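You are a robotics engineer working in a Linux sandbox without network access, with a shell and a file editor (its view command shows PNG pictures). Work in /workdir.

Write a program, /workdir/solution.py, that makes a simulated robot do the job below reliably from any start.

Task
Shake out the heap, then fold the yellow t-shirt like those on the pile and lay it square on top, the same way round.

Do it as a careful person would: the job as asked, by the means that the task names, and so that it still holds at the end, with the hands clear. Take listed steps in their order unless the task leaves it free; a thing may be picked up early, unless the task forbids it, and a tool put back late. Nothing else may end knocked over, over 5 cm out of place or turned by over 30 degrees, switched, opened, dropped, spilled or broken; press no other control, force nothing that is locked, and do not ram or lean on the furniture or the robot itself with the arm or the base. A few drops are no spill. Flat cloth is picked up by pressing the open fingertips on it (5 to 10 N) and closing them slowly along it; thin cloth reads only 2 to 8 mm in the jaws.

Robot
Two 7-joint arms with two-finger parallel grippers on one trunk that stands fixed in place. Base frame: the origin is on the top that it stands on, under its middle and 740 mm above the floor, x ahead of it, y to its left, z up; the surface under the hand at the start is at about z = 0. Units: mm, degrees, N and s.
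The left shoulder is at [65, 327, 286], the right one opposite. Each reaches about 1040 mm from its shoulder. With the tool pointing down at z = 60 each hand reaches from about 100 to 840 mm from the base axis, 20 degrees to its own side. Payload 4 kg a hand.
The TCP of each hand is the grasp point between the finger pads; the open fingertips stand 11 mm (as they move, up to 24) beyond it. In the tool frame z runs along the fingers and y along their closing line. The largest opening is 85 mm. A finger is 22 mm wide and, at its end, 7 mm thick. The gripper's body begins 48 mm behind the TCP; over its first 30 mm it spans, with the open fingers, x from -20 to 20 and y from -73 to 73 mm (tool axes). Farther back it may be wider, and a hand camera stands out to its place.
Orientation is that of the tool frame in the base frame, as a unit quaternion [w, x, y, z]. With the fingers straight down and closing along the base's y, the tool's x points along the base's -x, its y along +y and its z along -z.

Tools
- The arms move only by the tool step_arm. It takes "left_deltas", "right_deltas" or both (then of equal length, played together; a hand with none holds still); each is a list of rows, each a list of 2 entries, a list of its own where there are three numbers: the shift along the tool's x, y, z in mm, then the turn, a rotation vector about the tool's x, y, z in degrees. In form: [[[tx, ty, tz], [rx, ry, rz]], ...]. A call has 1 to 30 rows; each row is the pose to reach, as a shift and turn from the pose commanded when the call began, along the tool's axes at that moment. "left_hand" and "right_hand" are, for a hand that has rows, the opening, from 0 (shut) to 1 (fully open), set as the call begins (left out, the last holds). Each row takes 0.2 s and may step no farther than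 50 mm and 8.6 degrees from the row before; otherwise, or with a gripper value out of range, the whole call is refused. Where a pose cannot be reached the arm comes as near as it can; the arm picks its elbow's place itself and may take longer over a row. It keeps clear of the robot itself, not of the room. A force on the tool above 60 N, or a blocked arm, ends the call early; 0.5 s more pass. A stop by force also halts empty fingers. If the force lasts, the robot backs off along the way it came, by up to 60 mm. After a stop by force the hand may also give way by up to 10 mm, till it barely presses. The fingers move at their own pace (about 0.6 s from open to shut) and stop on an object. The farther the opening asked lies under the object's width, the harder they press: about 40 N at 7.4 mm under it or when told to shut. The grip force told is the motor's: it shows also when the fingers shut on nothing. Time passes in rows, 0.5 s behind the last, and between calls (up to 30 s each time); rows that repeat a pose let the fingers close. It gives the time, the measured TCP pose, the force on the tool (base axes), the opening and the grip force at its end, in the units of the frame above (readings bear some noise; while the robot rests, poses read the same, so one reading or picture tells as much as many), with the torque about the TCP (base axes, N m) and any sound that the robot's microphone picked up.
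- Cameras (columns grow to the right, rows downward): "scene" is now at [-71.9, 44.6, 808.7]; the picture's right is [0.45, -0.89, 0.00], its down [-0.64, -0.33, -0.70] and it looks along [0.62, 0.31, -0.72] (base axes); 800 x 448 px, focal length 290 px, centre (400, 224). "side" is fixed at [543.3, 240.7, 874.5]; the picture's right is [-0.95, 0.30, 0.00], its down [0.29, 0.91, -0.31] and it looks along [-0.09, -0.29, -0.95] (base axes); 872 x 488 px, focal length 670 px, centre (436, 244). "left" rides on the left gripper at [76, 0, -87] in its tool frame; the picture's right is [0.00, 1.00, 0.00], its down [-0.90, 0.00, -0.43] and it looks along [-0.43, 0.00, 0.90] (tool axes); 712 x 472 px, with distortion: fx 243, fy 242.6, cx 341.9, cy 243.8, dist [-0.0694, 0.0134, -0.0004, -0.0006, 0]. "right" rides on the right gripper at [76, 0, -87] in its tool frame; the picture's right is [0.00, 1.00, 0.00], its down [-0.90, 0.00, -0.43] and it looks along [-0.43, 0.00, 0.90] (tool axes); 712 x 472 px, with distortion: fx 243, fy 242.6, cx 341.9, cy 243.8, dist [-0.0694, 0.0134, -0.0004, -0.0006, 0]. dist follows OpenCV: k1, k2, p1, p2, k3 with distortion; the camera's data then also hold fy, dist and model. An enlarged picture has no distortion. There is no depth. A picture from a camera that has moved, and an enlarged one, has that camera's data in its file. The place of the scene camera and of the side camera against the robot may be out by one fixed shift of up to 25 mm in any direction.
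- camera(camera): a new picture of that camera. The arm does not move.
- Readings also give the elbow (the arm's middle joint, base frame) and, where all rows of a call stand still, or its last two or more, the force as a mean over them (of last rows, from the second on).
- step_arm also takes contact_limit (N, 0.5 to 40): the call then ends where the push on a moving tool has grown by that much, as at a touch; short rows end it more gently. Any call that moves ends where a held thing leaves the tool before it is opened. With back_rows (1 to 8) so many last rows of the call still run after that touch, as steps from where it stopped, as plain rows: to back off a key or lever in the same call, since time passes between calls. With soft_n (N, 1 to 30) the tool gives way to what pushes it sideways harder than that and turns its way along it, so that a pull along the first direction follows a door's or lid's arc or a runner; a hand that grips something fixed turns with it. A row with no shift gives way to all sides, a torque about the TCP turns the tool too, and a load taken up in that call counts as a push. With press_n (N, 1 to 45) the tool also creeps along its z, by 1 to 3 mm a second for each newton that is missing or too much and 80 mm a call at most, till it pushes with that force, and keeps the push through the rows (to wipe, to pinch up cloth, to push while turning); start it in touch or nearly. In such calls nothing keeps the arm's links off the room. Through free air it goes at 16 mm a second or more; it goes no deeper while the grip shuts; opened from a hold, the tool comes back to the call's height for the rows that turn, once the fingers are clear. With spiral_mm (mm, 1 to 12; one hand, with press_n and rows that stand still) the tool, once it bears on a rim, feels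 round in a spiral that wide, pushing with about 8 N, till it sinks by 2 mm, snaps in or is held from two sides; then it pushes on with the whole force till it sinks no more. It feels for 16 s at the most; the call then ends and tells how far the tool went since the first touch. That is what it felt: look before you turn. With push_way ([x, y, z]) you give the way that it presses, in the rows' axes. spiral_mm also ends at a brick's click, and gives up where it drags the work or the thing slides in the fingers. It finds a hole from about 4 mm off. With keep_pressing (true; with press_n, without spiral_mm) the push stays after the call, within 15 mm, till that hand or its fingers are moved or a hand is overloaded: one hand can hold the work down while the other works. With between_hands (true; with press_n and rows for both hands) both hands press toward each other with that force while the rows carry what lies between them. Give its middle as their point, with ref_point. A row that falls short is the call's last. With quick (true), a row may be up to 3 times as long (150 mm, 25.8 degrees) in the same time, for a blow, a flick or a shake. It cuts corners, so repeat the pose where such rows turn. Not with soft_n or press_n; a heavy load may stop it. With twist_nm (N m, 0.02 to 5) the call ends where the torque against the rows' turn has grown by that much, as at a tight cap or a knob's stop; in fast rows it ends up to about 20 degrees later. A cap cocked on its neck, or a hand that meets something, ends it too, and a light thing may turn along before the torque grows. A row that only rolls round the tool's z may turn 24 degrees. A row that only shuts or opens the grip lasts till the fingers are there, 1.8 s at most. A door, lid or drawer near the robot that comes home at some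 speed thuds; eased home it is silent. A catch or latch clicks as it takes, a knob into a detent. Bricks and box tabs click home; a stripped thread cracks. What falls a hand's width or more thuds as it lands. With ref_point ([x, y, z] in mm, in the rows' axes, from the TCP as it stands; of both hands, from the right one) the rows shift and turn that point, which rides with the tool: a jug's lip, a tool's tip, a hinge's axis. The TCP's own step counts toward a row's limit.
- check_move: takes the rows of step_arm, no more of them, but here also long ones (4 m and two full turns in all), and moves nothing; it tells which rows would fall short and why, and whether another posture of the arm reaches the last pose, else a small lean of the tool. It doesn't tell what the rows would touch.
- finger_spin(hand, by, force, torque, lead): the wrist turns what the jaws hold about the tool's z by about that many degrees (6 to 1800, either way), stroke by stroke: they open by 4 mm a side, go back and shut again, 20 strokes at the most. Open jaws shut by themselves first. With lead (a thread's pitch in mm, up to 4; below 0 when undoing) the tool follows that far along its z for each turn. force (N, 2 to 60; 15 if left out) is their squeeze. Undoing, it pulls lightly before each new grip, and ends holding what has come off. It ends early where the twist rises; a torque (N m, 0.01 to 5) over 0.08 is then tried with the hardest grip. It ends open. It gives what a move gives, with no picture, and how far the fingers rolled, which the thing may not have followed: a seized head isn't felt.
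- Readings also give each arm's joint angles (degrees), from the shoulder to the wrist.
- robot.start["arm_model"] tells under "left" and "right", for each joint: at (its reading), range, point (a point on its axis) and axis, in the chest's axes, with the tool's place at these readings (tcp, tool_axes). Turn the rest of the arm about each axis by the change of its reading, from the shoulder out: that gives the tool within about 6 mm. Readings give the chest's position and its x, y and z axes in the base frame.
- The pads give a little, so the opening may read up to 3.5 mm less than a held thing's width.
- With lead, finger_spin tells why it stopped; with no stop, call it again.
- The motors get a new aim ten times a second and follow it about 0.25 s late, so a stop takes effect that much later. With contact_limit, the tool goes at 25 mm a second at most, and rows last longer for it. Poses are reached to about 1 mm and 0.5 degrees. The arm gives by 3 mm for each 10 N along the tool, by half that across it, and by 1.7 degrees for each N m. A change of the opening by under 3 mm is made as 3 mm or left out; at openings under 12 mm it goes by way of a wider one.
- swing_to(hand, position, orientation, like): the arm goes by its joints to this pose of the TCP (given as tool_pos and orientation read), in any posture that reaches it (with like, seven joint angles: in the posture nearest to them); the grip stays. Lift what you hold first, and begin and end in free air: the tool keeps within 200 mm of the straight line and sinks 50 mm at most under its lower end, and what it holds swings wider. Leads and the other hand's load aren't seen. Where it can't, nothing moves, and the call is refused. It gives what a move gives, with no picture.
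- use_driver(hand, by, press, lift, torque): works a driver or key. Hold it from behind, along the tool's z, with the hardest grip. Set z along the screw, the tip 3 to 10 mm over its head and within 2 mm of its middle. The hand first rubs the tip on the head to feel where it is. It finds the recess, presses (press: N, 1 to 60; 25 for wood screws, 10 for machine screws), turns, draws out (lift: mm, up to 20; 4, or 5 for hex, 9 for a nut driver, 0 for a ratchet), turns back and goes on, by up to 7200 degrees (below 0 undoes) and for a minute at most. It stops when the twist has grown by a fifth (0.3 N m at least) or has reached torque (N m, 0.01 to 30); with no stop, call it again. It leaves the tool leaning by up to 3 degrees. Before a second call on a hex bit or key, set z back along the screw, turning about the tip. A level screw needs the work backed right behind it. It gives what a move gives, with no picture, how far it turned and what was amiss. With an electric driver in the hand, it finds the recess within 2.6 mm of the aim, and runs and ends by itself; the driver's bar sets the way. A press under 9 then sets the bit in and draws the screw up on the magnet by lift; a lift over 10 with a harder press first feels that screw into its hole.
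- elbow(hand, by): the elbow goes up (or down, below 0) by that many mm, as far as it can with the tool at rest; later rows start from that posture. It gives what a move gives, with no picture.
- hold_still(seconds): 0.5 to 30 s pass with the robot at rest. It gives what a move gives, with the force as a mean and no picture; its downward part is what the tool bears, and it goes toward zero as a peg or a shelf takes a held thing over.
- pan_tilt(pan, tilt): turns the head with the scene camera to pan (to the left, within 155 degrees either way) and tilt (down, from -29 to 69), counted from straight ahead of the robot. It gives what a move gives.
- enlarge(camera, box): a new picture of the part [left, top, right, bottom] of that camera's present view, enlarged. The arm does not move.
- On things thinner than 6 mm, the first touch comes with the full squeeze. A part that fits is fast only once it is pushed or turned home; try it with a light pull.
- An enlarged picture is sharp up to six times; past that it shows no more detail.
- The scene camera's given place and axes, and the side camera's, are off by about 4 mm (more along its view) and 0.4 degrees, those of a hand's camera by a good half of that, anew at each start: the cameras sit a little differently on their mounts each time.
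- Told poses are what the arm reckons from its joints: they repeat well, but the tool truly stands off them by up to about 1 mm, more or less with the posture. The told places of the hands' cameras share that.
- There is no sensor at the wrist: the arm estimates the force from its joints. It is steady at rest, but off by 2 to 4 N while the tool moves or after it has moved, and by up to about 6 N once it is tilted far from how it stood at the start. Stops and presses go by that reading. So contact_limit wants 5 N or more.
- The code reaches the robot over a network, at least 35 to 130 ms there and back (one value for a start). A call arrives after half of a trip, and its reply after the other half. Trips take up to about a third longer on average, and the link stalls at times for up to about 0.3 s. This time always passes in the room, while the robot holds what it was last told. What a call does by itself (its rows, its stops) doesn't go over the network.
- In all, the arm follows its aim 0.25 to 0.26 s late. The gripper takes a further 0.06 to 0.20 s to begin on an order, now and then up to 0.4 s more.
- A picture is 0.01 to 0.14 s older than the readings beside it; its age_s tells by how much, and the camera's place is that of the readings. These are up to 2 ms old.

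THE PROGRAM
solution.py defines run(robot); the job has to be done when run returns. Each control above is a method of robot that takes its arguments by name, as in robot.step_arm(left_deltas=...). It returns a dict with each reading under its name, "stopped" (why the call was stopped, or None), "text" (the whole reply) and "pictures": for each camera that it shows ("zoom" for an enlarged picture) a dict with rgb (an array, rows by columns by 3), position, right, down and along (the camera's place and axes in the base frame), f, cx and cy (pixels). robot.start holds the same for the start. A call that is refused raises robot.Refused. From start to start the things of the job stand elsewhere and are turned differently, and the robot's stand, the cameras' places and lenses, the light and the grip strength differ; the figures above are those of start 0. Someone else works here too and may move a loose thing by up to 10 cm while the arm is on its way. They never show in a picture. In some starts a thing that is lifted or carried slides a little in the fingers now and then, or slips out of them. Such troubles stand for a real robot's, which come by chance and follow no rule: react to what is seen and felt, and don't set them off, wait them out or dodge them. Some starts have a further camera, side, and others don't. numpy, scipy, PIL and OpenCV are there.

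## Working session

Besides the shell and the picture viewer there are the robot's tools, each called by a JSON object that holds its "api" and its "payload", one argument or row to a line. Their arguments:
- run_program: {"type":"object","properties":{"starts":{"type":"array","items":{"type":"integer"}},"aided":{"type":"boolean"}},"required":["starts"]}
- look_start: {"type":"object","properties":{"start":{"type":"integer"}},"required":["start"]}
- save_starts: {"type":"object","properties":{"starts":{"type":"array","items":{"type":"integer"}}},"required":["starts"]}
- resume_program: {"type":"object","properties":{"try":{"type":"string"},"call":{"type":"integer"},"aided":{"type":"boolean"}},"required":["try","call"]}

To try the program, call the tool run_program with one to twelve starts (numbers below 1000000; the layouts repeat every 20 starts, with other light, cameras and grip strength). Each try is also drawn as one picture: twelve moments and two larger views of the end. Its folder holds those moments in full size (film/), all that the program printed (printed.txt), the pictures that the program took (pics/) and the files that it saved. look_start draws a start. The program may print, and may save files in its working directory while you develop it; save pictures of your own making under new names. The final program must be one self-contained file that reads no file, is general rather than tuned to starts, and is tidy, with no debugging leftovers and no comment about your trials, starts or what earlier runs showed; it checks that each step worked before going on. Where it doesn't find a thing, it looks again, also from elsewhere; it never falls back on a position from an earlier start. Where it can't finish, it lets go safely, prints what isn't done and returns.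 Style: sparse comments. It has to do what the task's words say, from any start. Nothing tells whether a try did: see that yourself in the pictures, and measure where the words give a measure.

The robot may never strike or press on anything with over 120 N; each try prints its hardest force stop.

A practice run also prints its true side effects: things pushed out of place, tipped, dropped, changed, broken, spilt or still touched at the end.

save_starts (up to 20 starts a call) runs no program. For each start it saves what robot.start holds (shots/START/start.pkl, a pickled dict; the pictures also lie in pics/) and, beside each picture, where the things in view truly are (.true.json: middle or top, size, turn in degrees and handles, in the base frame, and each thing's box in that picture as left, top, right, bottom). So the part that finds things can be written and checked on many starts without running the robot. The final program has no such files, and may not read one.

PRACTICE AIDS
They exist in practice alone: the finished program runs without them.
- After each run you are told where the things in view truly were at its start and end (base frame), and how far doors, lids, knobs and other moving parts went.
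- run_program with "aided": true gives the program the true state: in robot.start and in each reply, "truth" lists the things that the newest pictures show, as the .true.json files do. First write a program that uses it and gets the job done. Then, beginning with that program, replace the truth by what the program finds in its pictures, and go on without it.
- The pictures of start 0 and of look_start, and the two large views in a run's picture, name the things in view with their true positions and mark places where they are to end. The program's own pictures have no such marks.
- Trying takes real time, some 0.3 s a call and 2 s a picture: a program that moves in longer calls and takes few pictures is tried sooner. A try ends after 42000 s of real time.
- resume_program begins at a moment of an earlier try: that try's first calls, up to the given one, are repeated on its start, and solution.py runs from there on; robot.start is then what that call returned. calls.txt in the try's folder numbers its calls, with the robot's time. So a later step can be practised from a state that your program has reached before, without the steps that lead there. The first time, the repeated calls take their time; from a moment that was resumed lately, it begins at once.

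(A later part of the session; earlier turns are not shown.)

```bash
cd /workdir && cat src/motion.py src/room.py
```

```text
# ---------------------------------------------------------------- arms

LEFT, RIGHT = HANDS = ('left', 'right')
OTHER = {LEFT: RIGHT, RIGHT: LEFT}
TIP = 24.0  # the shut fingertips stand this far beyond the TCP
WRIST_PLAY = 158.0


def pose(xy, z, yaw, lean=(0, 0)):
    """Place of the shut fingertips, bearing of the camera's side, and the fingers' lean as a level vector in degrees."""
    return vec(xy[:2], z, yaw, lean)


def pointing(lean):
    angle = norm(lean)[..., None]
    return np.concatenate([np.radians(lean) * np.sinc(angle / 180), -np.cos(np.radians(angle))], -1)


class Arms:
    def __init__(self, robot):
        self.robot, self.now = robot, robot.start
        self.shoulder, self.links, self.pose = {}, {}, {}
        for hand in HANDS:
            model = robot.start['arm_model'][hand]
            joints = np.array(model['point']) + robot.start['chest position']
            self.shoulder[hand] = vec(joints[0][:2], joints[1][2])
            ends = np.vstack([joints[[1, 3, 5]], vec(model['tcp']) + robot.start['chest position']])
            self.links[hand] = norm(np.diff(ends, axis=0)) + [0, 0, TIP]
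            self.pose[hand] = self.read_pose(hand, 0)

    def turn(self, hand):
        return Rot.from_quat(np.roll(self.now[hand + '_orientation'], -1))

    def tip(self, hand):
        return vec(self.now[hand + '_tool_pos']) + self.turn(hand).apply(UP * TIP)

    def width(self, hand):
        return self.now[hand + '_grip_width']

    def force(self, hand):
        return vec(self.now[hand + '_ft_force'])

    def read_pose(self, hand, near):
        fingers = self.turn(hand).apply(UP)
        lean = unit(fingers[:2]) * np.degrees(np.arccos(np.clip(-fingers[2], -1, 1)))
        level = Rot.from_rotvec(vec(across(lean), 0), degrees=True) * self.turn(hand)
        return vec(self.tip(hand), near + wrap(bearing(level.apply([1, 0, 0])) - near), lean)

    def at(self, hand, xy=None, z=None, yaw=None, lean=None):
        """The hand's present pose with these parts changed."""
        p = self.pose[hand]
        return pose(*[old if new is None else new for old, new in zip((p[:2], p[2], p[3], p[4:]), (xy, z, yaw, lean))])

    def heading(self, hand, p):
        return bearing(vec(p)[:2] - self.shoulder[hand][:2])

    def plain(self, hand, xy, z):
        return pose(xy, z, self.heading(hand, xy))

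    def bends(self, hand, p, lean):
        """Turn of the arm, then its shoulder, elbow and wrist angles, with the elbow uppermost."""
        upper, fore, tool = self.links[hand]
        fingers = pointing(lean)
        d = p[:3] - tool * fingers - self.shoulder[hand]
        r, z = norm(d[..., :2]), d[..., 2]
        elbow = np.arccos(np.clip((r * r + z * z - upper ** 2 - fore ** 2) / (2 * upper * fore), -1, 1))
        shoulder = np.arctan2(r, z) - np.arctan2(fore * np.sin(elbow), upper + fore * np.cos(elbow))
        outward = (d[..., :2] * fingers[..., :2]).sum(-1) / r
        wrist = np.arccos(np.clip(outward * np.sin(shoulder + elbow) + fingers[..., 2] * np.cos(shoulder + elbow), -1, 1))
        return np.degrees([np.arctan2(d[..., 1], d[..., 0]), shoulder, elbow, wrist])

    def reaching_lean(self, hand, p, along=None, limit=100):
        """The lean nearest to the pose's own, changed along one bearing, with which the arm gets there."""
        heading = self.heading(hand, p)
        changes = np.arange(-limit, limit, .5)
        leans = p[4:] + changes[np.argsort(np.abs(changes)), None] * way(heading if along is None else along)
        turn, _, elbow, wrist = self.bends(hand, p, leans)
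        good = (elbow > 28) & (elbow < 139) & (wrist < 106) & (np.abs(wrap(turn - heading)) < 60)
        return leans[good.argmax()] if good.any() else None

    def leaning(self, hand, p, along=None, limit=100):
        lean = self.reaching_lean(hand, p, along, limit)
        return p if lean is None else pose(p, p[2], p[3], lean)

    def orientation(self, hand, p):
        lean, heading = self.leaning(hand, p)[4:], self.heading(hand, p)
        yaw = np.clip(p[3], heading - WRIST_PLAY, heading + WRIST_PLAY)
        return Rot.from_rotvec(vec(-across(lean), 0), degrees=True) * Rot.from_euler('ZX', [yaw, 180], degrees=True)

    def swing(self, hand, p):
        turn, shoulder, elbow, wrist = self.bends(hand, p, self.leaning(hand, p)[4:])
        side = 1 if hand == RIGHT else -1
        like = vec(side * turn, shoulder, 0, elbow, 0, wrist, np.clip(turn - p[3], -170, 170))
        orientation = self.orientation(hand, p)
        self.now = self.robot.swing_to(hand=hand, position=(p[:3] - orientation.apply(UP * TIP)).tolist(),
                                       orientation=np.roll(orientation.as_quat(), 1).tolist(), like=like.tolist())
        self.pose[hand] = p

    def settle(self, hand, play):
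        """Swings the elbow back to the top if it has wandered; tells whether it is there."""
        if abs(self.now[hand + '_joint angles'][2]) > play:
            try:
                self.swing(hand, self.pose[hand])
            except self.robot.Refused as e:  #DEV
                log('REFUSED', e)  #DEV
                return False  #DEV
            except self.robot.Refused:
                return False
        return True

    def aimed(self, hand):
        """The TCP's commanded place and turn: a pressing tool stands back from its aim."""
        fingers = self.turn(hand).apply(UP)
        push = -self.force(hand) @ fingers
        return vec(self.now[hand + '_tool_pos']) + fingers * .3 * push * (push > 5), self.turn(hand)

    def rows(self, ways, step, twist):
        """Cuts a list of {hand: pose} into rows of TCP places and turns, no longer than step and twist."""
        hands = [h for h in HANDS if any(h in w for w in ways)]
        at = {h: self.pose[h] for h in hands}
        rows = [{h: self.aimed(h) for h in hands}]
        for goal in ways:
            goal = {h: goal.get(h, at[h]) for h in hands}
            fine = [rows[-1]]
            n = int(max(np.abs(goal[h] - at[h]).max() for h in hands) / 12) + 1
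            for k in np.arange(1, n + 1) / n:
                poses = {h: at[h] + (goal[h] - at[h]) * k for h in hands}
                turns = {h: self.orientation(h, p) for h, p in poses.items()}
                fine.append({h: (poses[h][:3] - turns[h].apply(UP * TIP), turns[h]) for h in hands})
            cost = np.cumsum([0] + [max(max(norm(b[h][0] - a[h][0]) / step,
                                            np.degrees((a[h][1].inv() * b[h][1]).magnitude()) / twist)
                                        for h in hands) + 1e-6 for a, b in zip(fine, fine[1:])])
            for c in np.linspace(0, cost[-1], int(np.ceil(cost[-1])) + 1)[1:]:
                i = min(np.searchsorted(cost, c), n)
                a, b, k = fine[i - 1], fine[i], (c - cost[i - 1]) / (cost[i] - cost[i - 1])
                rows.append({h: (a[h][0] + k * (b[h][0] - a[h][0]),
                                 a[h][1] * Rot.from_rotvec(k * (a[h][1].inv() * b[h][1]).as_rotvec())) for h in hands})
            at = goal
        return rows[1:], at

    def deltas(self, rows):
        call = {}
        for hand in rows[0]:
            origin, turn = self.aimed(hand)
            call[hand + '_deltas'] = [[turn.inv().apply(r[hand][0] - origin).tolist(),
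                                       (turn.inv() * r[hand][1]).as_rotvec(degrees=True).tolist()] for r in rows]
        return call

    def move(self, *ways, step=46, grip=None, **options):
        """Runs through the poses, with the openings (mm) set first; tells whether the hands got to the last."""
        grip = grip or {}
        ways = [{**{h: self.pose[h] for h in grip}, **(ways[0] if ways else {})}, *ways[1:]]
        if step > 48:
            options['quick'] = True
        rows, goal = self.rows(ways, step, 16 if step > 48 else 8)
        for first in range(0, len(rows), 30):
            part = rows[first:first + 30]
            self.now = self.robot.step_arm(**self.deltas(part), **{h + '_hand': w / 85 for h, w in grip.items()}, **options)
            if self.now['stopped'] or any(norm(self.aimed(h)[0] - part[-1][h][0]) > 8 for h in goal):
                break
        arrived = all(norm(self.tip(h) - goal[h][:3]) < 14 for h in goal)
        for hand, p in goal.items():
            self.pose[hand] = p if arrived else self.read_pose(hand, p[3])
        return arrived

    def can(self, *ways):
        rows, _ = self.rows(ways, 140, 24)
        return 'short' not in self.robot.check_move(**self.deltas(rows[:30]))['text']

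    def viewpoint(self, hand, target, z=400):
        """A pose from which the hand's camera has the target in the middle of its free view."""
        heading = self.heading(hand, target)
        for tilt in sorted(np.arange(-30, 60, 2.0), key=lambda t: abs(t - 6)):
            s, c = np.sin(np.radians(tilt)), np.cos(np.radians(tilt))
            back = 76 * c - 111 * s + (z + 76 * s + 111 * c) * np.tan(np.radians(tilt - 6))
            p = pose(target[:2] - way(heading) * back, z, heading, way(heading) * tilt)
            out = (p[:2] - self.shoulder[hand][:2]) @ way(heading)
            if out > 230 and self.reaching_lean(hand, p, limit=.5) is not None:
                return p
        return self.plain(hand, self.shoulder[hand][:2] + way(heading) * 300, z)

    def picture(self, camera):
        return self.robot.camera(camera=camera)['pictures'][camera]


# ---------------------------------------------------------------- table and pile

class Frame:
    """Level axes, of either handedness."""

    def __init__(self, origin, x, y):
        self.origin, self.x, self.y, self.axes = origin, x, y, np.array([x, y])
        self.sense = np.sign(across(x) @ y)

    def __call__(self, x, y):
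        return self.origin + x * self.x + y * self.y

    def place(self, xy):
        return self.origin + xy @ self.axes

    def local(self, xy):
        return (xy - self.origin) @ self.axes.T


class Pile:
    """A box whose frame has y toward the collar."""

    def __init__(self, x, y, heading, width, length, height):
        self.frame = Frame(vec(x, y), way(heading - 90), way(heading))
        self.size, self.height = vec(width, length), height
        self.mark, self.sticking_out = None, 0.0

    def distance(self, xy):
        beyond = np.abs(self.frame.local(xy)) - self.size / 2
        return norm(np.maximum(beyond, 0)) + np.minimum(beyond.max(-1), 0)

    def sight_gap(self, eye, xy, z=0.0):
        """How far the lines from the eye to these places at height z pass beside the pile."""
        levels = (eye[2] - np.linspace(8, self.height, 4)) / (eye[2] - z)
        return np.min([self.distance(eye[:2] + (xy - eye[:2]) * k) for k in levels], 0)


def solid(mask, radius):
    return morph(ndi.binary_fill_holes(morph(mask, cv2.MORPH_CLOSE, radius)), cv2.MORPH_OPEN, 1)


def ink(rgb, cloth, res):
    """How strongly each cell of the cloth is printed on: darker and greyer than the cloth around it."""
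    usual = cv2.medianBlur(rgb, 2 * int(22 / res) + 1).astype(np.float32) + 5
    rgb = rgb.astype(np.float32) + 5
    greyer = rgb[..., 2] / rgb[..., 0] - usual[..., 2] / usual[..., 0]
    darker = 1 - rgb[..., 0] / usual[..., 0]
    return morph(cloth, cv2.MORPH_ERODE, 9 / res) * np.clip(np.minimum(greyer - .03, darker) / .1, 0, 1)


def find_pile(pics, inside, old=None):
    """The folded pile: the squarest yellow thing on the table, with the print at the end away from its collar."""
    grid = Grid((350, 0), 800, 4) if old is None else Grid(old.frame.origin, 280, 4)
    views = [look_down(pic, grid, 35) for pic in pics]
    shown = sum(seen * 1.0 for _, seen in views)
    cloth = sum((solid(yellow(rgb), 1) & seen) * 1.0 for rgb, seen in views) > .7 * shown
    depth = ndi.distance_transform_edt(solid(cloth & (inside(grid.xy) > 0), 1)) * grid.res
    cores, count = ndi.label(depth > 65)
    best = (.8, None)
    for core in range(1, count + 1):
        blob = (ndi.distance_transform_edt(cores != core) * grid.res < 90) & (depth > 0)
        box = cv2.minAreaRect(grid.xy[morph(blob, cv2.MORPH_OPEN, 4)].astype(np.float32))
        best = max(best, (blob.sum() * grid.res ** 2 / np.prod(np.add(box[1], grid.res)), box), key=lambda b: b[0])
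    if best[1] is None:
        return None
    centre, (length, width), heading = best[1]
    return fit_pile(pics, Pile(*centre, heading, width, length, 40 if old is None else old.height))


def fit_pile(pics, guess):
    """Takes the height from the print's parallax, the box from its outline, and the way round from the print's place."""
    grid = Grid(guess.frame.origin, 240, 2)
    rims, prints = [], []
    for pic in filter(on_hand, pics):
        eye = vec(pic['position'])
        rgb, seen = look_down(pic, grid, guess.height)
        cloth = solid(yellow(rgb), 2)
        rim = grid.xy[cloth & ~morph(cloth, cv2.MORPH_ERODE, 1) & morph(seen, cv2.MORPH_ERODE, 3)][::3]
        rims.append((eye, rim[np.abs(guess.sight_gap(eye, rim, guess.height)) < 25]))
        top = guess.distance(grid.xy) < -5
        if (cloth & seen)[top].mean() > .85:
            prints.append((eye, cv2.GaussianBlur(ink(rgb, cloth & seen & top, grid.res), (0, 0), 1.2)))
    if not prints or sum(len(rim) for _, rim in rims) < 100 or max(p.sum() for _, p in prints) < 5:
        return None

    def printed(z):
        cells = [grid.cell(eye[:2] + (grid.xy - eye[:2]) * (eye[2] - guess.height) / (eye[2] - z)) for eye, _ in prints]
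        return sum(cv2.remap(p, c.astype(np.float32), None, cv2.INTER_LINEAR) for (_, p), c in zip(prints, cells))

    def misfit(p):
        return vec(*[Pile(*p, height).sight_gap(eye, rim, guess.height) for eye, rim in rims])

    height = guess.height if len(prints) < 2 else max(np.arange(16, 90, 2.0), key=lambda z: (printed(z) ** 2).sum())
    start = vec(guess.frame.origin, bearing(guess.frame.y), guess.size)
    x, y, heading, width, length = box = optimize.least_squares(misfit, start, loss='cauchy', f_scale=5, max_nfev=25).x
    mark = grid.xy.reshape(-1, 2)[cv2.GaussianBlur(printed(height), (0, 0), 12).argmax()]
    quarter = int(np.round(wrap(bearing(vec(x, y) - mark) - heading) / 90))
    pile = Pile(x, y, heading + 90 * quarter, *((length, width) if quarter % 2 else (width, length)), height)
    pile.mark, pile.sticking_out = mark, np.percentile(misfit(box), 99)
    return pile


def short(value, wanted):
    return (np.maximum(wanted - value, 0) / 10) ** 2


def crossing(line):
    """What it costs to have the left hand this far from the right one."""
    return short(-abs(wrap(bearing(line) - 90)), -45 - norm(line) / 12) * 2


class Room:
    """The free table, as maps of what it costs to put cloth or a hand at each place."""

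    def __init__(self, table, arms):
        self.normals, self.offsets = table
        self.bases = {h: arms.shoulder[h][:2] for h in HANDS}
        self.grid = Grid((300, 0), 1200, 5)
        self.pile, self.top, self.maps = None, 0.0, {}

    def inside(self, xy):
        return (self.offsets - xy @ self.normals.T).min(-1)

    def put_pile(self, pile):
        self.pile, xy = pile, self.grid.xy
        edge, beside, mast = self.inside(xy), pile.distance(xy), norm(xy)
        out = {h: norm(xy - self.bases[h]) for h in HANDS}
        posts = np.minimum(mast - 10, np.minimum(*out.values())) - 48
        roomy = .004 * (short(edge, 90) + short(beside, 110))
        self.maps = {'lie': .07 * short(edge, 5) + .3 * short(edge, -110) + .25 * short(beside, 20) + .5 * short(posts, 0) + roomy,
                     'flat': short(edge, 8) + short(beside, 22) + short(posts, 15) + roomy}
        for h in HANDS:
            aside = np.abs(bearing((xy - self.bases[h]).T).T)
            body = short(mast, 170) + short(out[OTHER[h]], 160) + short(out[h], 170) + 9 * short(-aside, -66)
            self.maps['high', h] = body + .03 * short(-out[h], -720)
            self.maps['low', h] = body + .05 * short(out[h], 260) + .05 * short(-out[h], -730) + .02 * short(beside, 30)
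            self.maps['pinch', h] = (body + .08 * short(out[h], 270) + .08 * short(-out[h], -700) + short(-out[h], -820)
                                     + short(edge, 30) + short(beside, 48) + roomy)

    def cost(self, kind, xy):
        column, row = np.clip(np.round(self.grid.cell(xy)).astype(int), 0, 2 * self.grid.n).T
        return self.maps[kind][row, column]

    def place(self, needs, senses=(1, -1)):
        """The cheapest frame and its cost; needs(frame) gives the cost of its direction and a list of (map, place, weight)."""
        n, best = self.grid.n, (np.inf, None)
        for angle, sense in itertools.product(np.arange(0, 360, 5.0), senses):
            x, y = -sense * across(way(angle)), way(angle)
            total, spots = needs(Frame(vec(0, 0), x, y))
            if total > 30:
                continue
            for kind, spot, weight in spots:
                column, row = n + np.round(spot / self.grid.res).astype(int)
                total = total + weight * self.maps[kind][row - 110:row + 111:2, column - 70:column + 91:2]
            row, column = np.unravel_index(total.argmin(), total.shape)
            if total.min() < best[0]:
                best = total.min(), Frame(self.grid.place((n - 70 + 2 * column, n - 110 + 2 * row)), x, y)
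        return best

    def floor(self, xy):
        """The lowest safe height of the fingertips."""
        return np.interp(self.pile.distance(xy), [18, 30], [self.top + 14, -30])
```

```bash
cd /workdir && cat src/shirt.py
```

```text
# ---------------------------------------------------------------- the shirt

# The flat shirt: x from its middle line, y from the hem to the collar.
HALF = np.array([(176, 0), (178, 291), (222, 276), (275, 371), (150, 438), (66, 468), (52, 479)], float)
OUTLINE = np.vstack([HALF, (0, 467), HALF[::-1] * [-1, 1]])
BODY, MIDDLE = 176.0, 238.0  # half the width, and where it is folded in half
PRINT = vec(0, 300)
HEM, SLEEVE, SHOULDER = vec(155, 21), vec(245, 361), vec(135, 421)
# Where the shirt can be held, and how much less well than at a sleeve's tip.
HOLDS = (SLEEVE, 0), (HEM, 2), (vec(195, 390), 4), (SHOULDER, 8)
WAIST = np.array([(140, MIDDLE + 1), (-140, MIDDLE + 1)])
OPENING = 38.0  # of the jaws, for a pinch
PLEAT = OPENING / 2  # cloth that a pinch takes up on either side
SIDE_CREASE = 112.0  # from the shirt's middle line
SHEET = Grid((0, MIDDLE), 440, 3)

Hold = collections.namedtuple('Hold', 'point place inward flat flaw hand', defaults=[True, 0, None])


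class Lost(Exception):
    pass


class Shape:
    """An outline that can be matched to the cloth's rim."""

    def __init__(self, polygon):
        inside = SHEET.fill(polygon)
        self.field = SHEET.res * (ndi.distance_transform_edt(~inside) - ndi.distance_transform_edt(inside))
        self.field -= np.sign(self.field) * SHEET.res / 2
        self.edge = SHEET.xy[inside & (self.field > -2)]
        self.core = SHEET.xy[::3, ::3][self.field[::3, ::3] < -12]

    def outside(self, xy):
        return ndi.map_coordinates(self.field, SHEET.cell(np.atleast_2d(xy)).T[::-1], order=1, mode='nearest')

    def match(self, rim, guess):
        pivot = guess.local(rim.mean(0))

        def frame(p):
            x, y = -guess.sense * across(way(p[2])), way(p[2])
            return Frame(p[:2] - pivot[0] * x - pivot[1] * y, x, y)

        best = vec(rim.mean(0), bearing(guess.y))
        for scale in (15, 5):
            best = optimize.least_squares(lambda p: self.outside(frame(p).local(rim)), best, loss='cauchy', f_scale=scale, max_nfev=25).x
        return frame(best)


FLAT = Shape(OUTLINE)


class Sight:
    """The hands' pictures merged into one view of the cloth from above, at height z."""

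    def __init__(self, pics, room, centre, z, half=440):
        self.grid = grid = Grid(centre, half, 2.5)
        slant, cloth, self.ink, self.rough = np.full(grid.xy.shape[:2], np.inf), False, 0, 0
        for pic in pics:
            eye = vec(pic['position'])
            rgb, seen = look_down(pic, grid, z)
            angle = norm(grid.xy - eye[:2]) / eye[2]
            take = seen & (angle < slant) & (room.pile.sight_gap(eye, grid.xy, z) > 12)
            found = solid(yellow(rgb), 1)
            slant, cloth = np.where(take, angle, slant), np.where(take, found, cloth)
            self.ink = np.where(take, ink(rgb, found, grid.res), self.ink)
            shade = np.log(rgb[..., 0].astype(np.float32) + 5)
            self.rough = np.where(take, cv2.GaussianBlur(shade, (0, 0), 4) - cv2.GaussianBlur(shade, (0, 0), 1), self.rough)
        self.known = np.isfinite(slant) & (room.inside(grid.xy) > 0)
        parts, _ = ndi.label(morph(cloth & self.known, cv2.MORPH_OPEN, 2))
        areas = np.bincount(parts.ravel()) * grid.res ** 2
        areas[0] = 0
        self.cloth = cloth & self.known & morph(areas[parts] > max(1200, areas.max() / 8), cv2.MORPH_DILATE, 4)
        self.bare = self.known & ~self.cloth
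        rim = self.cloth & morph(self.bare, cv2.MORPH_DILATE, 1)
        self.points, self.rim = grid.xy[self.cloth], grid.xy[rim]
        self.from_rim = ndi.distance_transform_edt(~rim) * grid.res

    def read(self, image, xy):
        column, row = np.moveaxis(self.grid.cell(xy), -1, 0)
        return ndi.map_coordinates(image.astype(np.float32), np.atleast_1d(row, column), order=0)

    def traced(self, line, slack=9):
        """The share of these places that the cloth's rim runs along."""
        return np.mean((self.read(self.from_rim, line) < slack) & (self.read(self.known, line) > 0))

    def crossed(self, line, slack=14):
        """The share of these places that are in view but far from the cloth's rim."""
        return np.mean((self.read(self.from_rim, line) > slack) & (self.read(self.known, line) > 0))

    def end(self, tip):
        """Where to pinch an end of the cloth, the direction inward, and how blunt or hidden that end is."""
        near = self.points[norm(self.points - tip) < 45]
        inward = unit(near.mean(0) - tip)
        hidden = 1 - self.read(self.bare, tip - inward * 10)[0]
        return tip + inward * 20, inward, len(near) * self.grid.res ** 2 / 300 + 30 * hidden

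    def print_near(self, xy):
        """The middle of the print, if it shows near this place."""
        weights = self.ink[self.cloth] * (norm(self.points - xy) < 110)
        log('   ink', round(weights.sum() * 6.25))  #DEV
        return weights @ self.points / weights.sum() if weights.sum() * self.grid.res ** 2 > 200 else None


def hanging(left, right):
    """The shirt's frame as it hangs from these two points: y toward the left hand, x down its longer flap."""
    middle, line = (left + right) / 2, unit(left - right)
    depths = (OUTLINE - middle) @ across(line)
    return Frame(middle, across(line) * (1 if depths.max() > -depths.min() - 4 * np.sign(across(line)[1]) else -1), line)


def mirrored(hung, point):
    return hung.place(hung.local(point) * [-1, 1])


def single(hung, point):
    """Whether this point lies on the longer flap, clear of the other one."""
    return hung.local(point)[0] > 45 and FLAT.outside(mirrored(hung, point))[0] > 15


def doubled(hung):
    """The share of the shirt that is in the shorter flap."""
    return np.mean(hung.local(FLAT.core)[:, 0] < -15)


class Shirt:
    """Explains a sight as the shirt, doubled over between two grips. Its frame places the flap that trails farther."""

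    def __init__(self, sight, lay, span):
        self.sight, self.lay = sight, lay
        raster = Grid((220, 0), 390, 6)
        places = lay.place(raster.xy)
        cloth = sight.read(sight.cloth, places) > 0
        weight = sight.read(sight.known, places) * np.clip((raster.xy[..., 0] + 30) / 110, .2, 1)

        def overlap(grips, shift):
            moved, flaps = Frame(shift[:2], way(shift[2]), way(shift[2] + 90)), hanging(*grips).local(OUTLINE)
            model = raster.fill(moved.place(flaps)) | raster.fill(moved.place(flaps * [-1, 1]))
            model &= raster.xy[..., 0] > min(shift[0], -10) - 10
            return weight[model & cloth].sum() / (weight[model | cloth].sum() + 1)

        def refine(grips):
            shift, best = start, overlap(grips, start)
            for step in (16, 16, 16, 8, 8, 4):
                for change in np.vstack([np.eye(3), -np.eye(3)]) * [step, step, step / 4]:
                    score = overlap(grips, shift + change)
                    if score > best:
                        shift, best = shift + change, score
            return best, grips, shift

        ring = cv2.findContours((FLAT.field < -18).astype(np.uint8), cv2.RETR_EXTERNAL, cv2.CHAIN_APPROX_NONE)[0][0]
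        ring, start = SHEET.place(ring[::8, 0]), vec(-20, 0, 0)
        pairs = [(a, b) for a in ring[ring[:, 0] >= 0] for b in ring if abs(norm(a - b) - np.clip(span, 150, 520)) < 50]
        pairs = sorted(pairs, key=lambda grips: -overlap(grips, start))[:16]
        self.fit, self.grips, shift = max(map(refine, pairs), key=lambda r: r[0])
        self.hung = hanging(*self.grips)
        origin, x, y = lay.place(Frame(shift[:2], way(shift[2]), way(shift[2] + 90)).place(self.hung.local(np.eye(3)[:, 1:])))
        self.frame = Frame(origin, x - origin, y - origin)
        rim = sight.rim[lay.local(sight.rim)[:, 0] > 40][::3]
        if len(rim) > 30:
            self.frame = FLAT.match(rim, self.frame)

    def edge_near(self, point, radius=50):
        return self.frame.place(FLAT.edge[norm(FLAT.edge - point) < radius])

    def face_up(self, if_covered):
        """Whether the longer flap lies face up."""
        on_flap = self.hung.local(PRINT)[0] > 0
        if self.sight.print_near(self.frame.place(PRINT if on_flap else mirrored(self.hung, PRINT))) is not None:
            return on_flap
        return if_covered and not single(self.hung, PRINT) if on_flap else True

    def holds(self, held):
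        """Where the shirt can be taken: parts that lie flat and clear, and the two ends that it was laid by."""
        found = []
        for point, flaw in [(p * [side, 1], flaw) for p, flaw in HOLDS for side in (1, -1)]:
            edge = self.edge_near(point)
            if single(self.hung, point) and self.sight.traced(edge) > .45 + self.sight.crossed(edge):
                found.append(Hold(point, self.frame.place(point), unit((vec(0, MIDDLE) - point) @ self.frame.axes), True, flaw))
        points = self.sight.points[self.lay.local(self.sight.points)[:, 0] < 70]
        for hand, grip, sign in zip(HANDS, self.grips, (1, -1)):
            corner, flaw = min(HOLDS[:2], key=lambda hold: norm(hold[0] - np.abs(grip)))
            corner = corner * [np.sign(grip[0]), 1]
            if hand in held:
                found.append(Hold(grip, held[hand], None, False, flaw + norm(corner - grip) / 20, hand))
            elif norm(corner - grip) < 70 and len(points):
                spot, inward, blunt = self.sight.end(points[np.argmax(points @ (sign * self.lay.y - .3 * self.lay.x))])
                if blunt < 10:
                    found.append(Hold(corner, spot, inward, False, flaw + 2))
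        return found

    def waist_lies_clear(self):
        sight, core = self.sight, FLAT.core[self.hung.local(FLAT.core)[:, 0] > 45]
        bare = sight.read(sight.bare, self.frame.place(core))
        waist = (np.abs(core[:, 1] - MIDDLE + 40) < 90) & (np.abs(core[:, 0]) < BODY - 15)
        seams = [self.edge_near(vec(side * BODY, MIDDLE - 80), 80) for side in (1, -1)]
        ends = max(sight.traced(self.edge_near(vec(0, y), 150)) for y in (0, 2 * MIDDLE))
        log('   waist', [bool(single(self.hung, w)) for w in WAIST], np.round([doubled(self.hung), bare.mean(), bare[waist].mean(), *map(sight.traced, seams), *map(sight.crossed, seams), ends], 2).tolist())  #DEV
        return (all(single(self.hung, w) for w in WAIST) and bare.mean() < .14 and bare[waist].mean() < .02 and ends > .25
                and max(map(sight.traced, seams)) > .6 and max(map(sight.crossed, seams)) < .35)


class Halved:
    """The shirt as it lies folded in half: its frame has y from the crease, through the print, to the collar."""

    def __init__(self, sight, lay):
        self.sight, self.frame = sight, None
        x, y = lay.local(sight.rim).T
        x, y = (c[(np.abs(x + PLEAT) < 60) & (np.abs(y) < 125)] for c in (x, y))
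        self.mark = sight.print_near(lay(PRINT[1] - MIDDLE - PLEAT, 0))
        if self.mark is not None and len(x) > 40:
            slope, offset = stats.siegelslopes(x, y)
            up = unit(lay.x - slope * lay.y)
            self.frame = Frame(self.mark - up * ((self.mark - lay(offset, 0)) @ up), -across(up), up)
            local = self.frame.local(sight.points)
            self.length = np.percentile(local[np.abs(local[:, 0]) < SIDE_CREASE, 1], 99.7)

    def edge(self, y, half):
        return self.frame.place(np.linspace((-half, y), (half, y), 60))

    def neat(self):
        sight, frame = self.sight, self.frame
        if frame is None:
            return False
        x, y = frame.local(sight.points).T
        sides = np.abs(np.percentile(x[np.abs(y - 20) < 15], [1, 99]))
        plain = (np.abs(x) < SIDE_CREASE - 8) & (y > 12) & (y < 200) & (np.hypot(x, y - MIDDLE) > 82) & ((np.abs(x) > 70) | (y > 128))
        wrinkled = np.mean(sight.rough[sight.cloth][plain] > .03)
        crease, hem = sight.traced(self.edge(0, SIDE_CREASE + 15)), sight.traced(self.edge(self.length - 10, SIDE_CREASE), 16)
        log('   halved', frame.origin, round(bearing(frame.y)), 'length', round(self.length), 'mark', frame.local(self.mark)[1].round(), 'sides', sides, np.round([crease, hem, wrinkled, np.percentile(sight.rough[sight.cloth][plain], 98)], 3).tolist())  #DEV
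        return (abs(self.length - MIDDLE - 4) < 17 and abs(frame.local(self.mark)[1] + MIDDLE - PRINT[1]) < 13
                and sides.min() > SIDE_CREASE + 22 and crease > .8 and hem > .6 and wrinkled < .05)
```

```bash
cd /workdir && sed -n 1,300p src/job.py
```

```text
# ---------------------------------------------------------------- the job

ALONG_CREASE = 190.0, 20.0  # where the collar end's hand and the other one hold the halved shirt
# The hands' way over the pile that doubles both sides under: toward the held side, and above the pile's top.
TUCK = (70, 385), (-130, 235), (-118, 185), (-20, 100), (58, 36), (88, 20)
# Parts of the flat shirt and of one laid by a diagonal, and how much it matters that they lie on the free table.
PARTS = [(vec(side * x, y), weight) for side in (1, -1) for x, y, weight in (
    (0, 0, .5), (0, 120, .5), (0, 240, .5), (0, 460, .3), (176, 0, 1), (176, 120, 1), (176, 240, 1), (260, 350, .3), (150, 430, .4))]
DIAGONAL = ((0, 250, .3), (0, 125, 1), (0, 0, 1), (0, -125, 1), (0, -250, .7), (150, 160, 1), (150, 0, 1), (150, -160, 1), (300, 0, 1),
            (330, 165, .3), (330, -165, .5))
PATIENCE = 700.0  # seconds
PATIENCE = 270.0  #DEV


class Stuck(Exception):
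    pass


class Folder:
    def __init__(self, robot):
        self.arms = Arms(robot)
        self.room = None
        self.gripping = set()
        self.over_pile = False
        self.by_ends = False

    # ---- looking

    def survey(self):
        arms = self.arms
        for hand in HANDS:
            arms.swing(hand, arms.plain(hand, arms.shoulder[hand][:2] + (270, 0), 420))
        arms.now = arms.robot.pan_tilt(pan=0, tilt=55)
        pics = [arms.picture('scene')]
        for x, y in ((330, 300), (640, 200), (400, 520), (450, 130)):
            arms.move({LEFT: arms.viewpoint(LEFT, vec(x, y), 450), RIGHT: arms.viewpoint(RIGHT, vec(x, -y), 450)}, step=100)
            pics += [arms.picture(hand) for hand in HANDS]
            if len(pics) >= 5:
                self.room = Room(find_table(pics), arms)
                pile = find_pile(pics, self.room.inside)
                if pile is not None:
                    self.room.top = pile.height + 15
                    self.note_pile(pile)
                    return pics
        raise Stuck('the pile was not found')

    def feel_pile(self):
        """Takes the pile's height from a light touch."""
        arms, pile = self.arms, self.room.pile
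        hand = self.nearest_hand(pile.frame.origin)
        spot = arms.plain(hand, pile.frame.origin, pile.height + 35)
        self.go({hand: pose(spot, 250, spot[3]), OTHER[hand]: self.rest(OTHER[hand])}, {hand: spot}, step=70, grip={hand: 0})
        if not arms.move({hand: arms.at(hand, z=0)}, contact_limit=6):
            self.room.top = arms.tip(hand)[2]
        log('felt', arms.tip(hand), arms.force(hand))  #DEV
        self.go({hand: arms.at(hand, z=250)}, step=100)

    def note_pile(self, pile):
        self.room.put_pile(pile)
        self.plans = {}
        log('pile', pile.frame.origin, round(bearing(pile.frame.y)), pile.size, pile.height, 'table', self.room.offsets, bearing(self.room.normals[0]))  #DEV

    def view(self, centre, apart=130):
        """Pictures from above this place, by the hands that are free."""
        arms = self.arms
        targets = {h: centre + (0, apart * s) for h, s in zip(HANDS, (1, -1))}
        for hand in self.gripping:
            targets = {OTHER[hand]: centre + 90 * unit(centre - arms.pose[hand][:2])}
        arms.move({h: arms.viewpoint(h, xy) for h, xy in targets.items()}, step=100, grip={h: 85 for h in targets})
        pics = [arms.picture(hand) for hand in targets]
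        self.watch_pile(pics)
        return pics

    def look(self, centre, z=3):
        sight = Sight(self.view(centre), self.room, centre, z)
        dump(sight)  #DEV
        if len(sight.points) < 1500:
            raise Lost('the shirt is not where it was laid')
        return sight

    def search(self):
        """The loose shirt anywhere on the table."""
        for x, y in ((480, 0), (480, 330), (400, -380), (680, 0), (250, 0)):
            sight = Sight(self.view(vec(x, y), 170), self.room, (x, y), 15, 560)
            if len(sight.points) > 1000:
                return self.look(sight.points.mean(0), 10)
        raise Stuck('the shirt is not on the table')

    def watch_pile(self, pics):
        """Finds the pile anew if bare table shows where it stood."""
        pile = self.room.pile
        grid = Grid(pile.frame.origin, 170, 4)
        top = pile.distance(grid.xy) < -12
        views = [look_down(pic, grid, pile.height) for pic in pics]
        bare = [(top & seen & ~solid(yellow(rgb), 1)).sum() / top.sum() for rgb, seen in views if seen[top].mean() > .6]
        if bare and min(bare) > .06 and not self.gripping:
            self.measure_pile()

    def view_pile(self):
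        """Pictures from above two opposite edges of the pile."""
        arms, frame = self.arms, self.room.pile.frame
        near = self.nearest_hand(frame.origin)
        pics = []
        for aside in (-110, 110):
            target = frame.origin + aside * way(arms.heading(near, frame.origin) + 90)
            arms.move({near: arms.viewpoint(near, target, 340), OTHER[near]: self.rest(OTHER[near])}, step=100, grip={near: 85})
            pics.append(arms.picture(near))
        return pics

    def measure_pile(self):
        old = self.room.pile
        pile = find_pile(self.view_pile(), self.room.inside, old)
        log('pile now', *([pile.frame.origin, round(bearing(pile.frame.y), 1), pile.size, pile.height] if pile else []))  #DEV
        if pile is not None and np.abs(pile.size - old.size).max() < 16:
            if norm(pile.frame.origin - old.frame.origin) > 20:
                self.note_pile(pile)
            self.room.pile = pile

    # ---- gripping

    def nearest_hand(self, xy):
        return min(HANDS, key=lambda h: self.room.cost(('low', h), xy) + norm(xy - self.room.bases[h]) / 100)

    def rest(self, hand):
        return self.arms.plain(hand, self.arms.shoulder[hand][:2] + way(30 if hand == LEFT else -30) * 300, 380)

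    def go(self, *ways, **options):
        """A move that keeps above the pile and makes sure that the cloth is still held."""
        arms, fine, at = self.arms, [], dict(self.arms.pose)
        for goal in ways:
            path = [{h: at[h] + (p - at[h]) * k for h, p in goal.items()} for k in np.linspace(0, 1, 13)[1:]]
            low = [w for w in path if any(p[2] < self.room.floor(p[:2]) for p in w.values())]
            fine += [{h: pose(p, max(p[2], self.room.floor(p[:2])), p[3], p[4:]) for h, p in w.items()} for w in low[::2] + [goal]]
            at.update(goal)
        arrived = arms.move(*fine, **options)
        held = {h for h in self.gripping if arms.width(h) > 1}
        if held != self.gripping:
            self.gripping = held
            raise Lost('the cloth slipped out')
        if not arrived and 'contact_limit' not in options:
            raise Lost('a hand did not get there')

    def wrist(self, hand, yaws, xy, turn=0.0, later=None):
        """Of these yaws, the one that leaves the wrist most room here and, turned, at a later place; and the room lacking."""
        now = self.arms.heading(hand, xy)
        then = now if later is None else self.arms.heading(hand, later)
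        yaws = [now + wrap(yaw - now) + k for yaw in yaws for k in (0, -360, 360)]
        yaw = min(yaws, key=lambda y: max(abs(y - now) + 10, abs(y + turn - then)))
        return np.clip(yaw, now - WRIST_PLAY, now + WRIST_PLAY), max(abs(yaw - now), abs(yaw + turn - then), WRIST_PLAY) - WRIST_PLAY

    def stance(self, hand, xy, yaws, turn=0.0, later=None):
        """The pose for a pinch with both fingertips level."""
        heading, (yaw, _) = self.arms.heading(hand, xy), self.wrist(hand, yaws, xy, turn, later)
        for share in np.linspace(0, 1, 7):
            p = pose(xy, 0, yaw + share * wrap(heading - yaw, 180))
            lean = self.arms.reaching_lean(hand, p, along=p[3], limit=14 + 36 * share)
            if lean is not None:
                return pose(xy, 0, p[3], lean)
        return pose(xy, 0, heading)

    def pinch(self, spots, inward, thickness=3.0, opening=OPENING):
        """Presses the open fingertips on the cloth and shuts them; a hand that misses tries farther inward."""
        arms = self.arms
        for hand in spots:
            arms.settle(hand, 30)
        for _ in range(3):
            self.go({h: pose(p, max(85 + thickness, .6 * arms.pose[h][2]), p[3], p[4:]) for h, p in spots.items()},
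                    step=100, grip={h: opening for h in spots})
            for hand in spots:
                arms.settle(hand, 55)
            if min(self.room.pile.distance(p[:2]) for p in spots.values()) < 50:
                self.go({h: arms.at(h, z=max(self.room.top + 18, thickness + 10)) for h in spots})
                self.go({h: arms.at(h, z=thickness + 1) for h in spots}, contact_limit=10)
            else:
                self.go({h: arms.at(h, z=thickness + 14) for h in spots}, {h: arms.at(h, z=thickness + 1) for h in spots})
            arms.move(*[{h: arms.at(h) for h in spots}] * 2, press_n=7)
            arms.move(*[{h: arms.at(h, z=arms.tip(h)[2]) for h in spots}] * 3, press_n=7, grip={h: 0 for h in spots})
            arms.move({h: arms.at(h, z=arms.tip(h)[2] + 6) for h in spots})
            self.gripping |= {h for h in spots if arms.width(h) > 1}
            spots = {h: pose(p[:2] + inward[h] * 8, 0, p[3], p[4:]) for h, p in spots.items() if h not in self.gripping}
            if not spots:
                return
            self.go({h: arms.at(h, z=arms.pose[h][2] + 50) for h in spots})
        raise Lost('the cloth could not be pinched')

    def release(self, hands=HANDS, slide=0, opening=36, rise=3):
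        """Opens the jaws; a slide then unrolls the edge that they held."""
        arms = self.arms
        self.gripping -= set(hands)
        arms.move(grip={h: opening for h in hands})
        slid = {h: arms.at(h, arms.pose[h][:2] + slide, arms.pose[h][2] + rise) for h in hands}
        self.go(slid, {h: pose(p, p[2] + 90, p[3], p[4:]) for h, p in slid.items()})

    def span(self):
        return norm(self.arms.pose[LEFT][:2] - self.arms.pose[RIGHT][:2])

    def line(self):
        return unit(self.arms.pose[LEFT][:2] - self.arms.pose[RIGHT][:2])

    def middle(self):
        return (self.arms.pose[LEFT][:2] + self.arms.pose[RIGHT][:2]) / 2

    def pair(self, centre, z, span, turn=0.0):
        """Poses of both hands on a level line, turned with it from the present one."""
        line = way(bearing(self.line()) + turn)
        return {h: pose(centre + s * line * span / 2, z, self.arms.pose[h][3] + turn) for h, s in zip(HANDS, (1, -1))}

    def carry(self, centre, z, span, line):
        """Lifts what both hands hold, and takes it to this place and line."""
        start, first = self.middle(), self.span()
        turn = wrap(bearing(line) - 90) - wrap(bearing(self.line()) - 90)
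        shares = zip((0, .2, .4, .6, .8, 1), (.35, .65, .85, 1, 1, 1))
        self.go(*[self.pair(start + (centre - start) * k, z * up, first + (span - first) * k, turn * k) for k, up in shares], step=70)

    # ---- from a heap to an open shirt

    def take_heap(self, xy):
        """Looks again from nearer, and takes the top of the heap."""
        arms, hand = self.arms, min(HANDS, key=lambda h: self.room.cost(('low', h), xy) + 3 * (h == LEFT))
        self.go({hand: arms.viewpoint(hand, xy, 330), OTHER[hand]: self.rest(OTHER[hand])}, step=100)
        pics = [arms.picture(hand)]
        self.watch_pile(pics)
        sight = Sight(pics, self.room, xy, 35, 300)
        if len(sight.points) < 1000:
            raise Lost('the heap is not where it was')
        xy = sight.points.mean(0)
        self.go({hand: arms.plain(hand, xy, 170)}, step=100)
        for z in (62, 30):
            self.go({hand: arms.plain(hand, xy, z)}, grip={hand: 60})
            arms.move(grip={hand: 0})
            arms.move({hand: arms.at(hand, z=z + 40)})
            if arms.width(hand) > 1:
                self.gripping.add(hand)
                return
            arms.move(grip={hand: 60})
        raise Lost('the heap could not be taken')

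    def take_corner(self, sight, corners=()):
        """Pinches one of these corners, or else the end that sticks out most; tells whether it was an end."""
        middle = sight.points.mean(0)
        ends = [(hold.place, hold.inward, hold.flaw - 4) for hold in corners]
        ends += [sight.end(sight.points[np.argmax(sight.points @ way(a))]) for a in range(0, 360, 15)]
        options = [(self.room.cost(('pinch', h), spot) + blunt - norm(spot - middle) / 40, h, spot, inward)
                   for spot, inward, blunt in ends for h in HANDS]
        cost, hand, spot, inward = min(options, key=lambda o: o[0])
        if cost > 15:
            depth = ndi.distance_transform_edt(sight.cloth)[sight.cloth] * sight.grid.res
            costs = {h: self.room.cost(('pinch', h), sight.points) + short(depth, 35) for h in HANDS}
            hand = min(HANDS, key=lambda h: costs[h].min())
            spot = sight.points[costs[hand].argmin()]
        self.go({OTHER[hand]: self.rest(OTHER[hand])}, step=100)
        self.pinch({hand: self.stance(hand, spot, bearing(inward) + vec(0, 180))}, {hand: inward}, thickness=8, opening=46)
        return cost <= 15

    def take_off_pile(self):
        arms, pile = self.arms, self.room.pile
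        hand = self.nearest_hand(pile.frame.origin)
        self.go({OTHER[hand]: self.rest(OTHER[hand])}, step=100)
        spot = self.stance(hand, pile.frame.origin, [arms.heading(hand, pile.frame.origin)])
        self.pinch({hand: spot}, {hand: pile.frame.x * 3}, thickness=self.room.top + 15, opening=46)

    def take_tail(self, top):
        """Lifts the shirt to this height and draws it out on the table; the other hand pinches the end that hung lowest."""
        arms, room, (hand,) = self.arms, self.room, self.gripping
        free, travel = OTHER[hand], top * .7 + 80

        def needs(line):
            spots = [(('high', hand), line(0, 0), 1), (('low', hand), line(0, travel), .5)]
            spots += [(('pinch', free), line(0, k * travel), 1) for k in (.27, .5)]
            spots += [('flat', line(x, k * travel), .3) for x in (-110, 0, 110) for k in (.12, .4, .7, 1)]
            return crossing(line.y * travel * (.6 if hand == LEFT else -.6)), spots

        line = room.place(needs, [1])[1]
        yaws = bearing(line.y) + vec(0, 180)
        self.go({hand: arms.at(hand, z=max(arms.pose[hand][2], top * .45)), free: self.rest(free)},
                {hand: pose(line(0, 0), top, self.wrist(hand, yaws, line(0, 0), later=line(0, travel))[0])}, step=70, grip={free: 85})
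        # The tip trails only if it is dragged as it lands.
        self.go(*[{hand: arms.at(hand, line(0, k * travel), z * top)} for k, z in ((.1, .98), (.62, .75), (1, .41))])
        self.go({free: arms.viewpoint(free, line(0, .3 * travel), 260)}, step=100)
        sight = Sight([arms.picture(free)], room, line(0, .35 * travel), 6, 300)
        dump(sight)  #DEV
        points = sight.points[line.local(sight.points)[:, 1] < travel - 120]
        if len(points) < 100:
            self.release([hand], opening=60)
            raise Lost('no end of the shirt lies within reach')
        far = norm(points - line(0, travel)) - 4 * np.maximum(room.cost(('pinch', free), points) - 20, 0)
        spot, inward, _ = sight.end(points[far.argmax()])
        self.pinch({free: self.stance(free, spot, yaws)}, {free: inward}, thickness=5, opening=46)

    def stretch(self, z):
        """Draws the held edge taut; gives the span at which it hangs straight."""
        self.go(self.pair(self.middle(), z, 590), step=25, contact_limit=6)
        return min(self.span() - 14 - .25 * max(self.span() - 430, 0), 530)

    def shake(self, z, span, size):
        centre, flick = self.middle(), across(self.line()) * size
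        up, down = self.pair(centre + flick, z + 1.2 * size, span - 10), self.pair(centre - flick, z - size / 3, span - 10)
        self.go(up, down, down, up, up, down, down, up, up, self.pair(centre, z, span), step=140)

    def spread(self, lay, depth, span=None, shake=45, keep=None):
```

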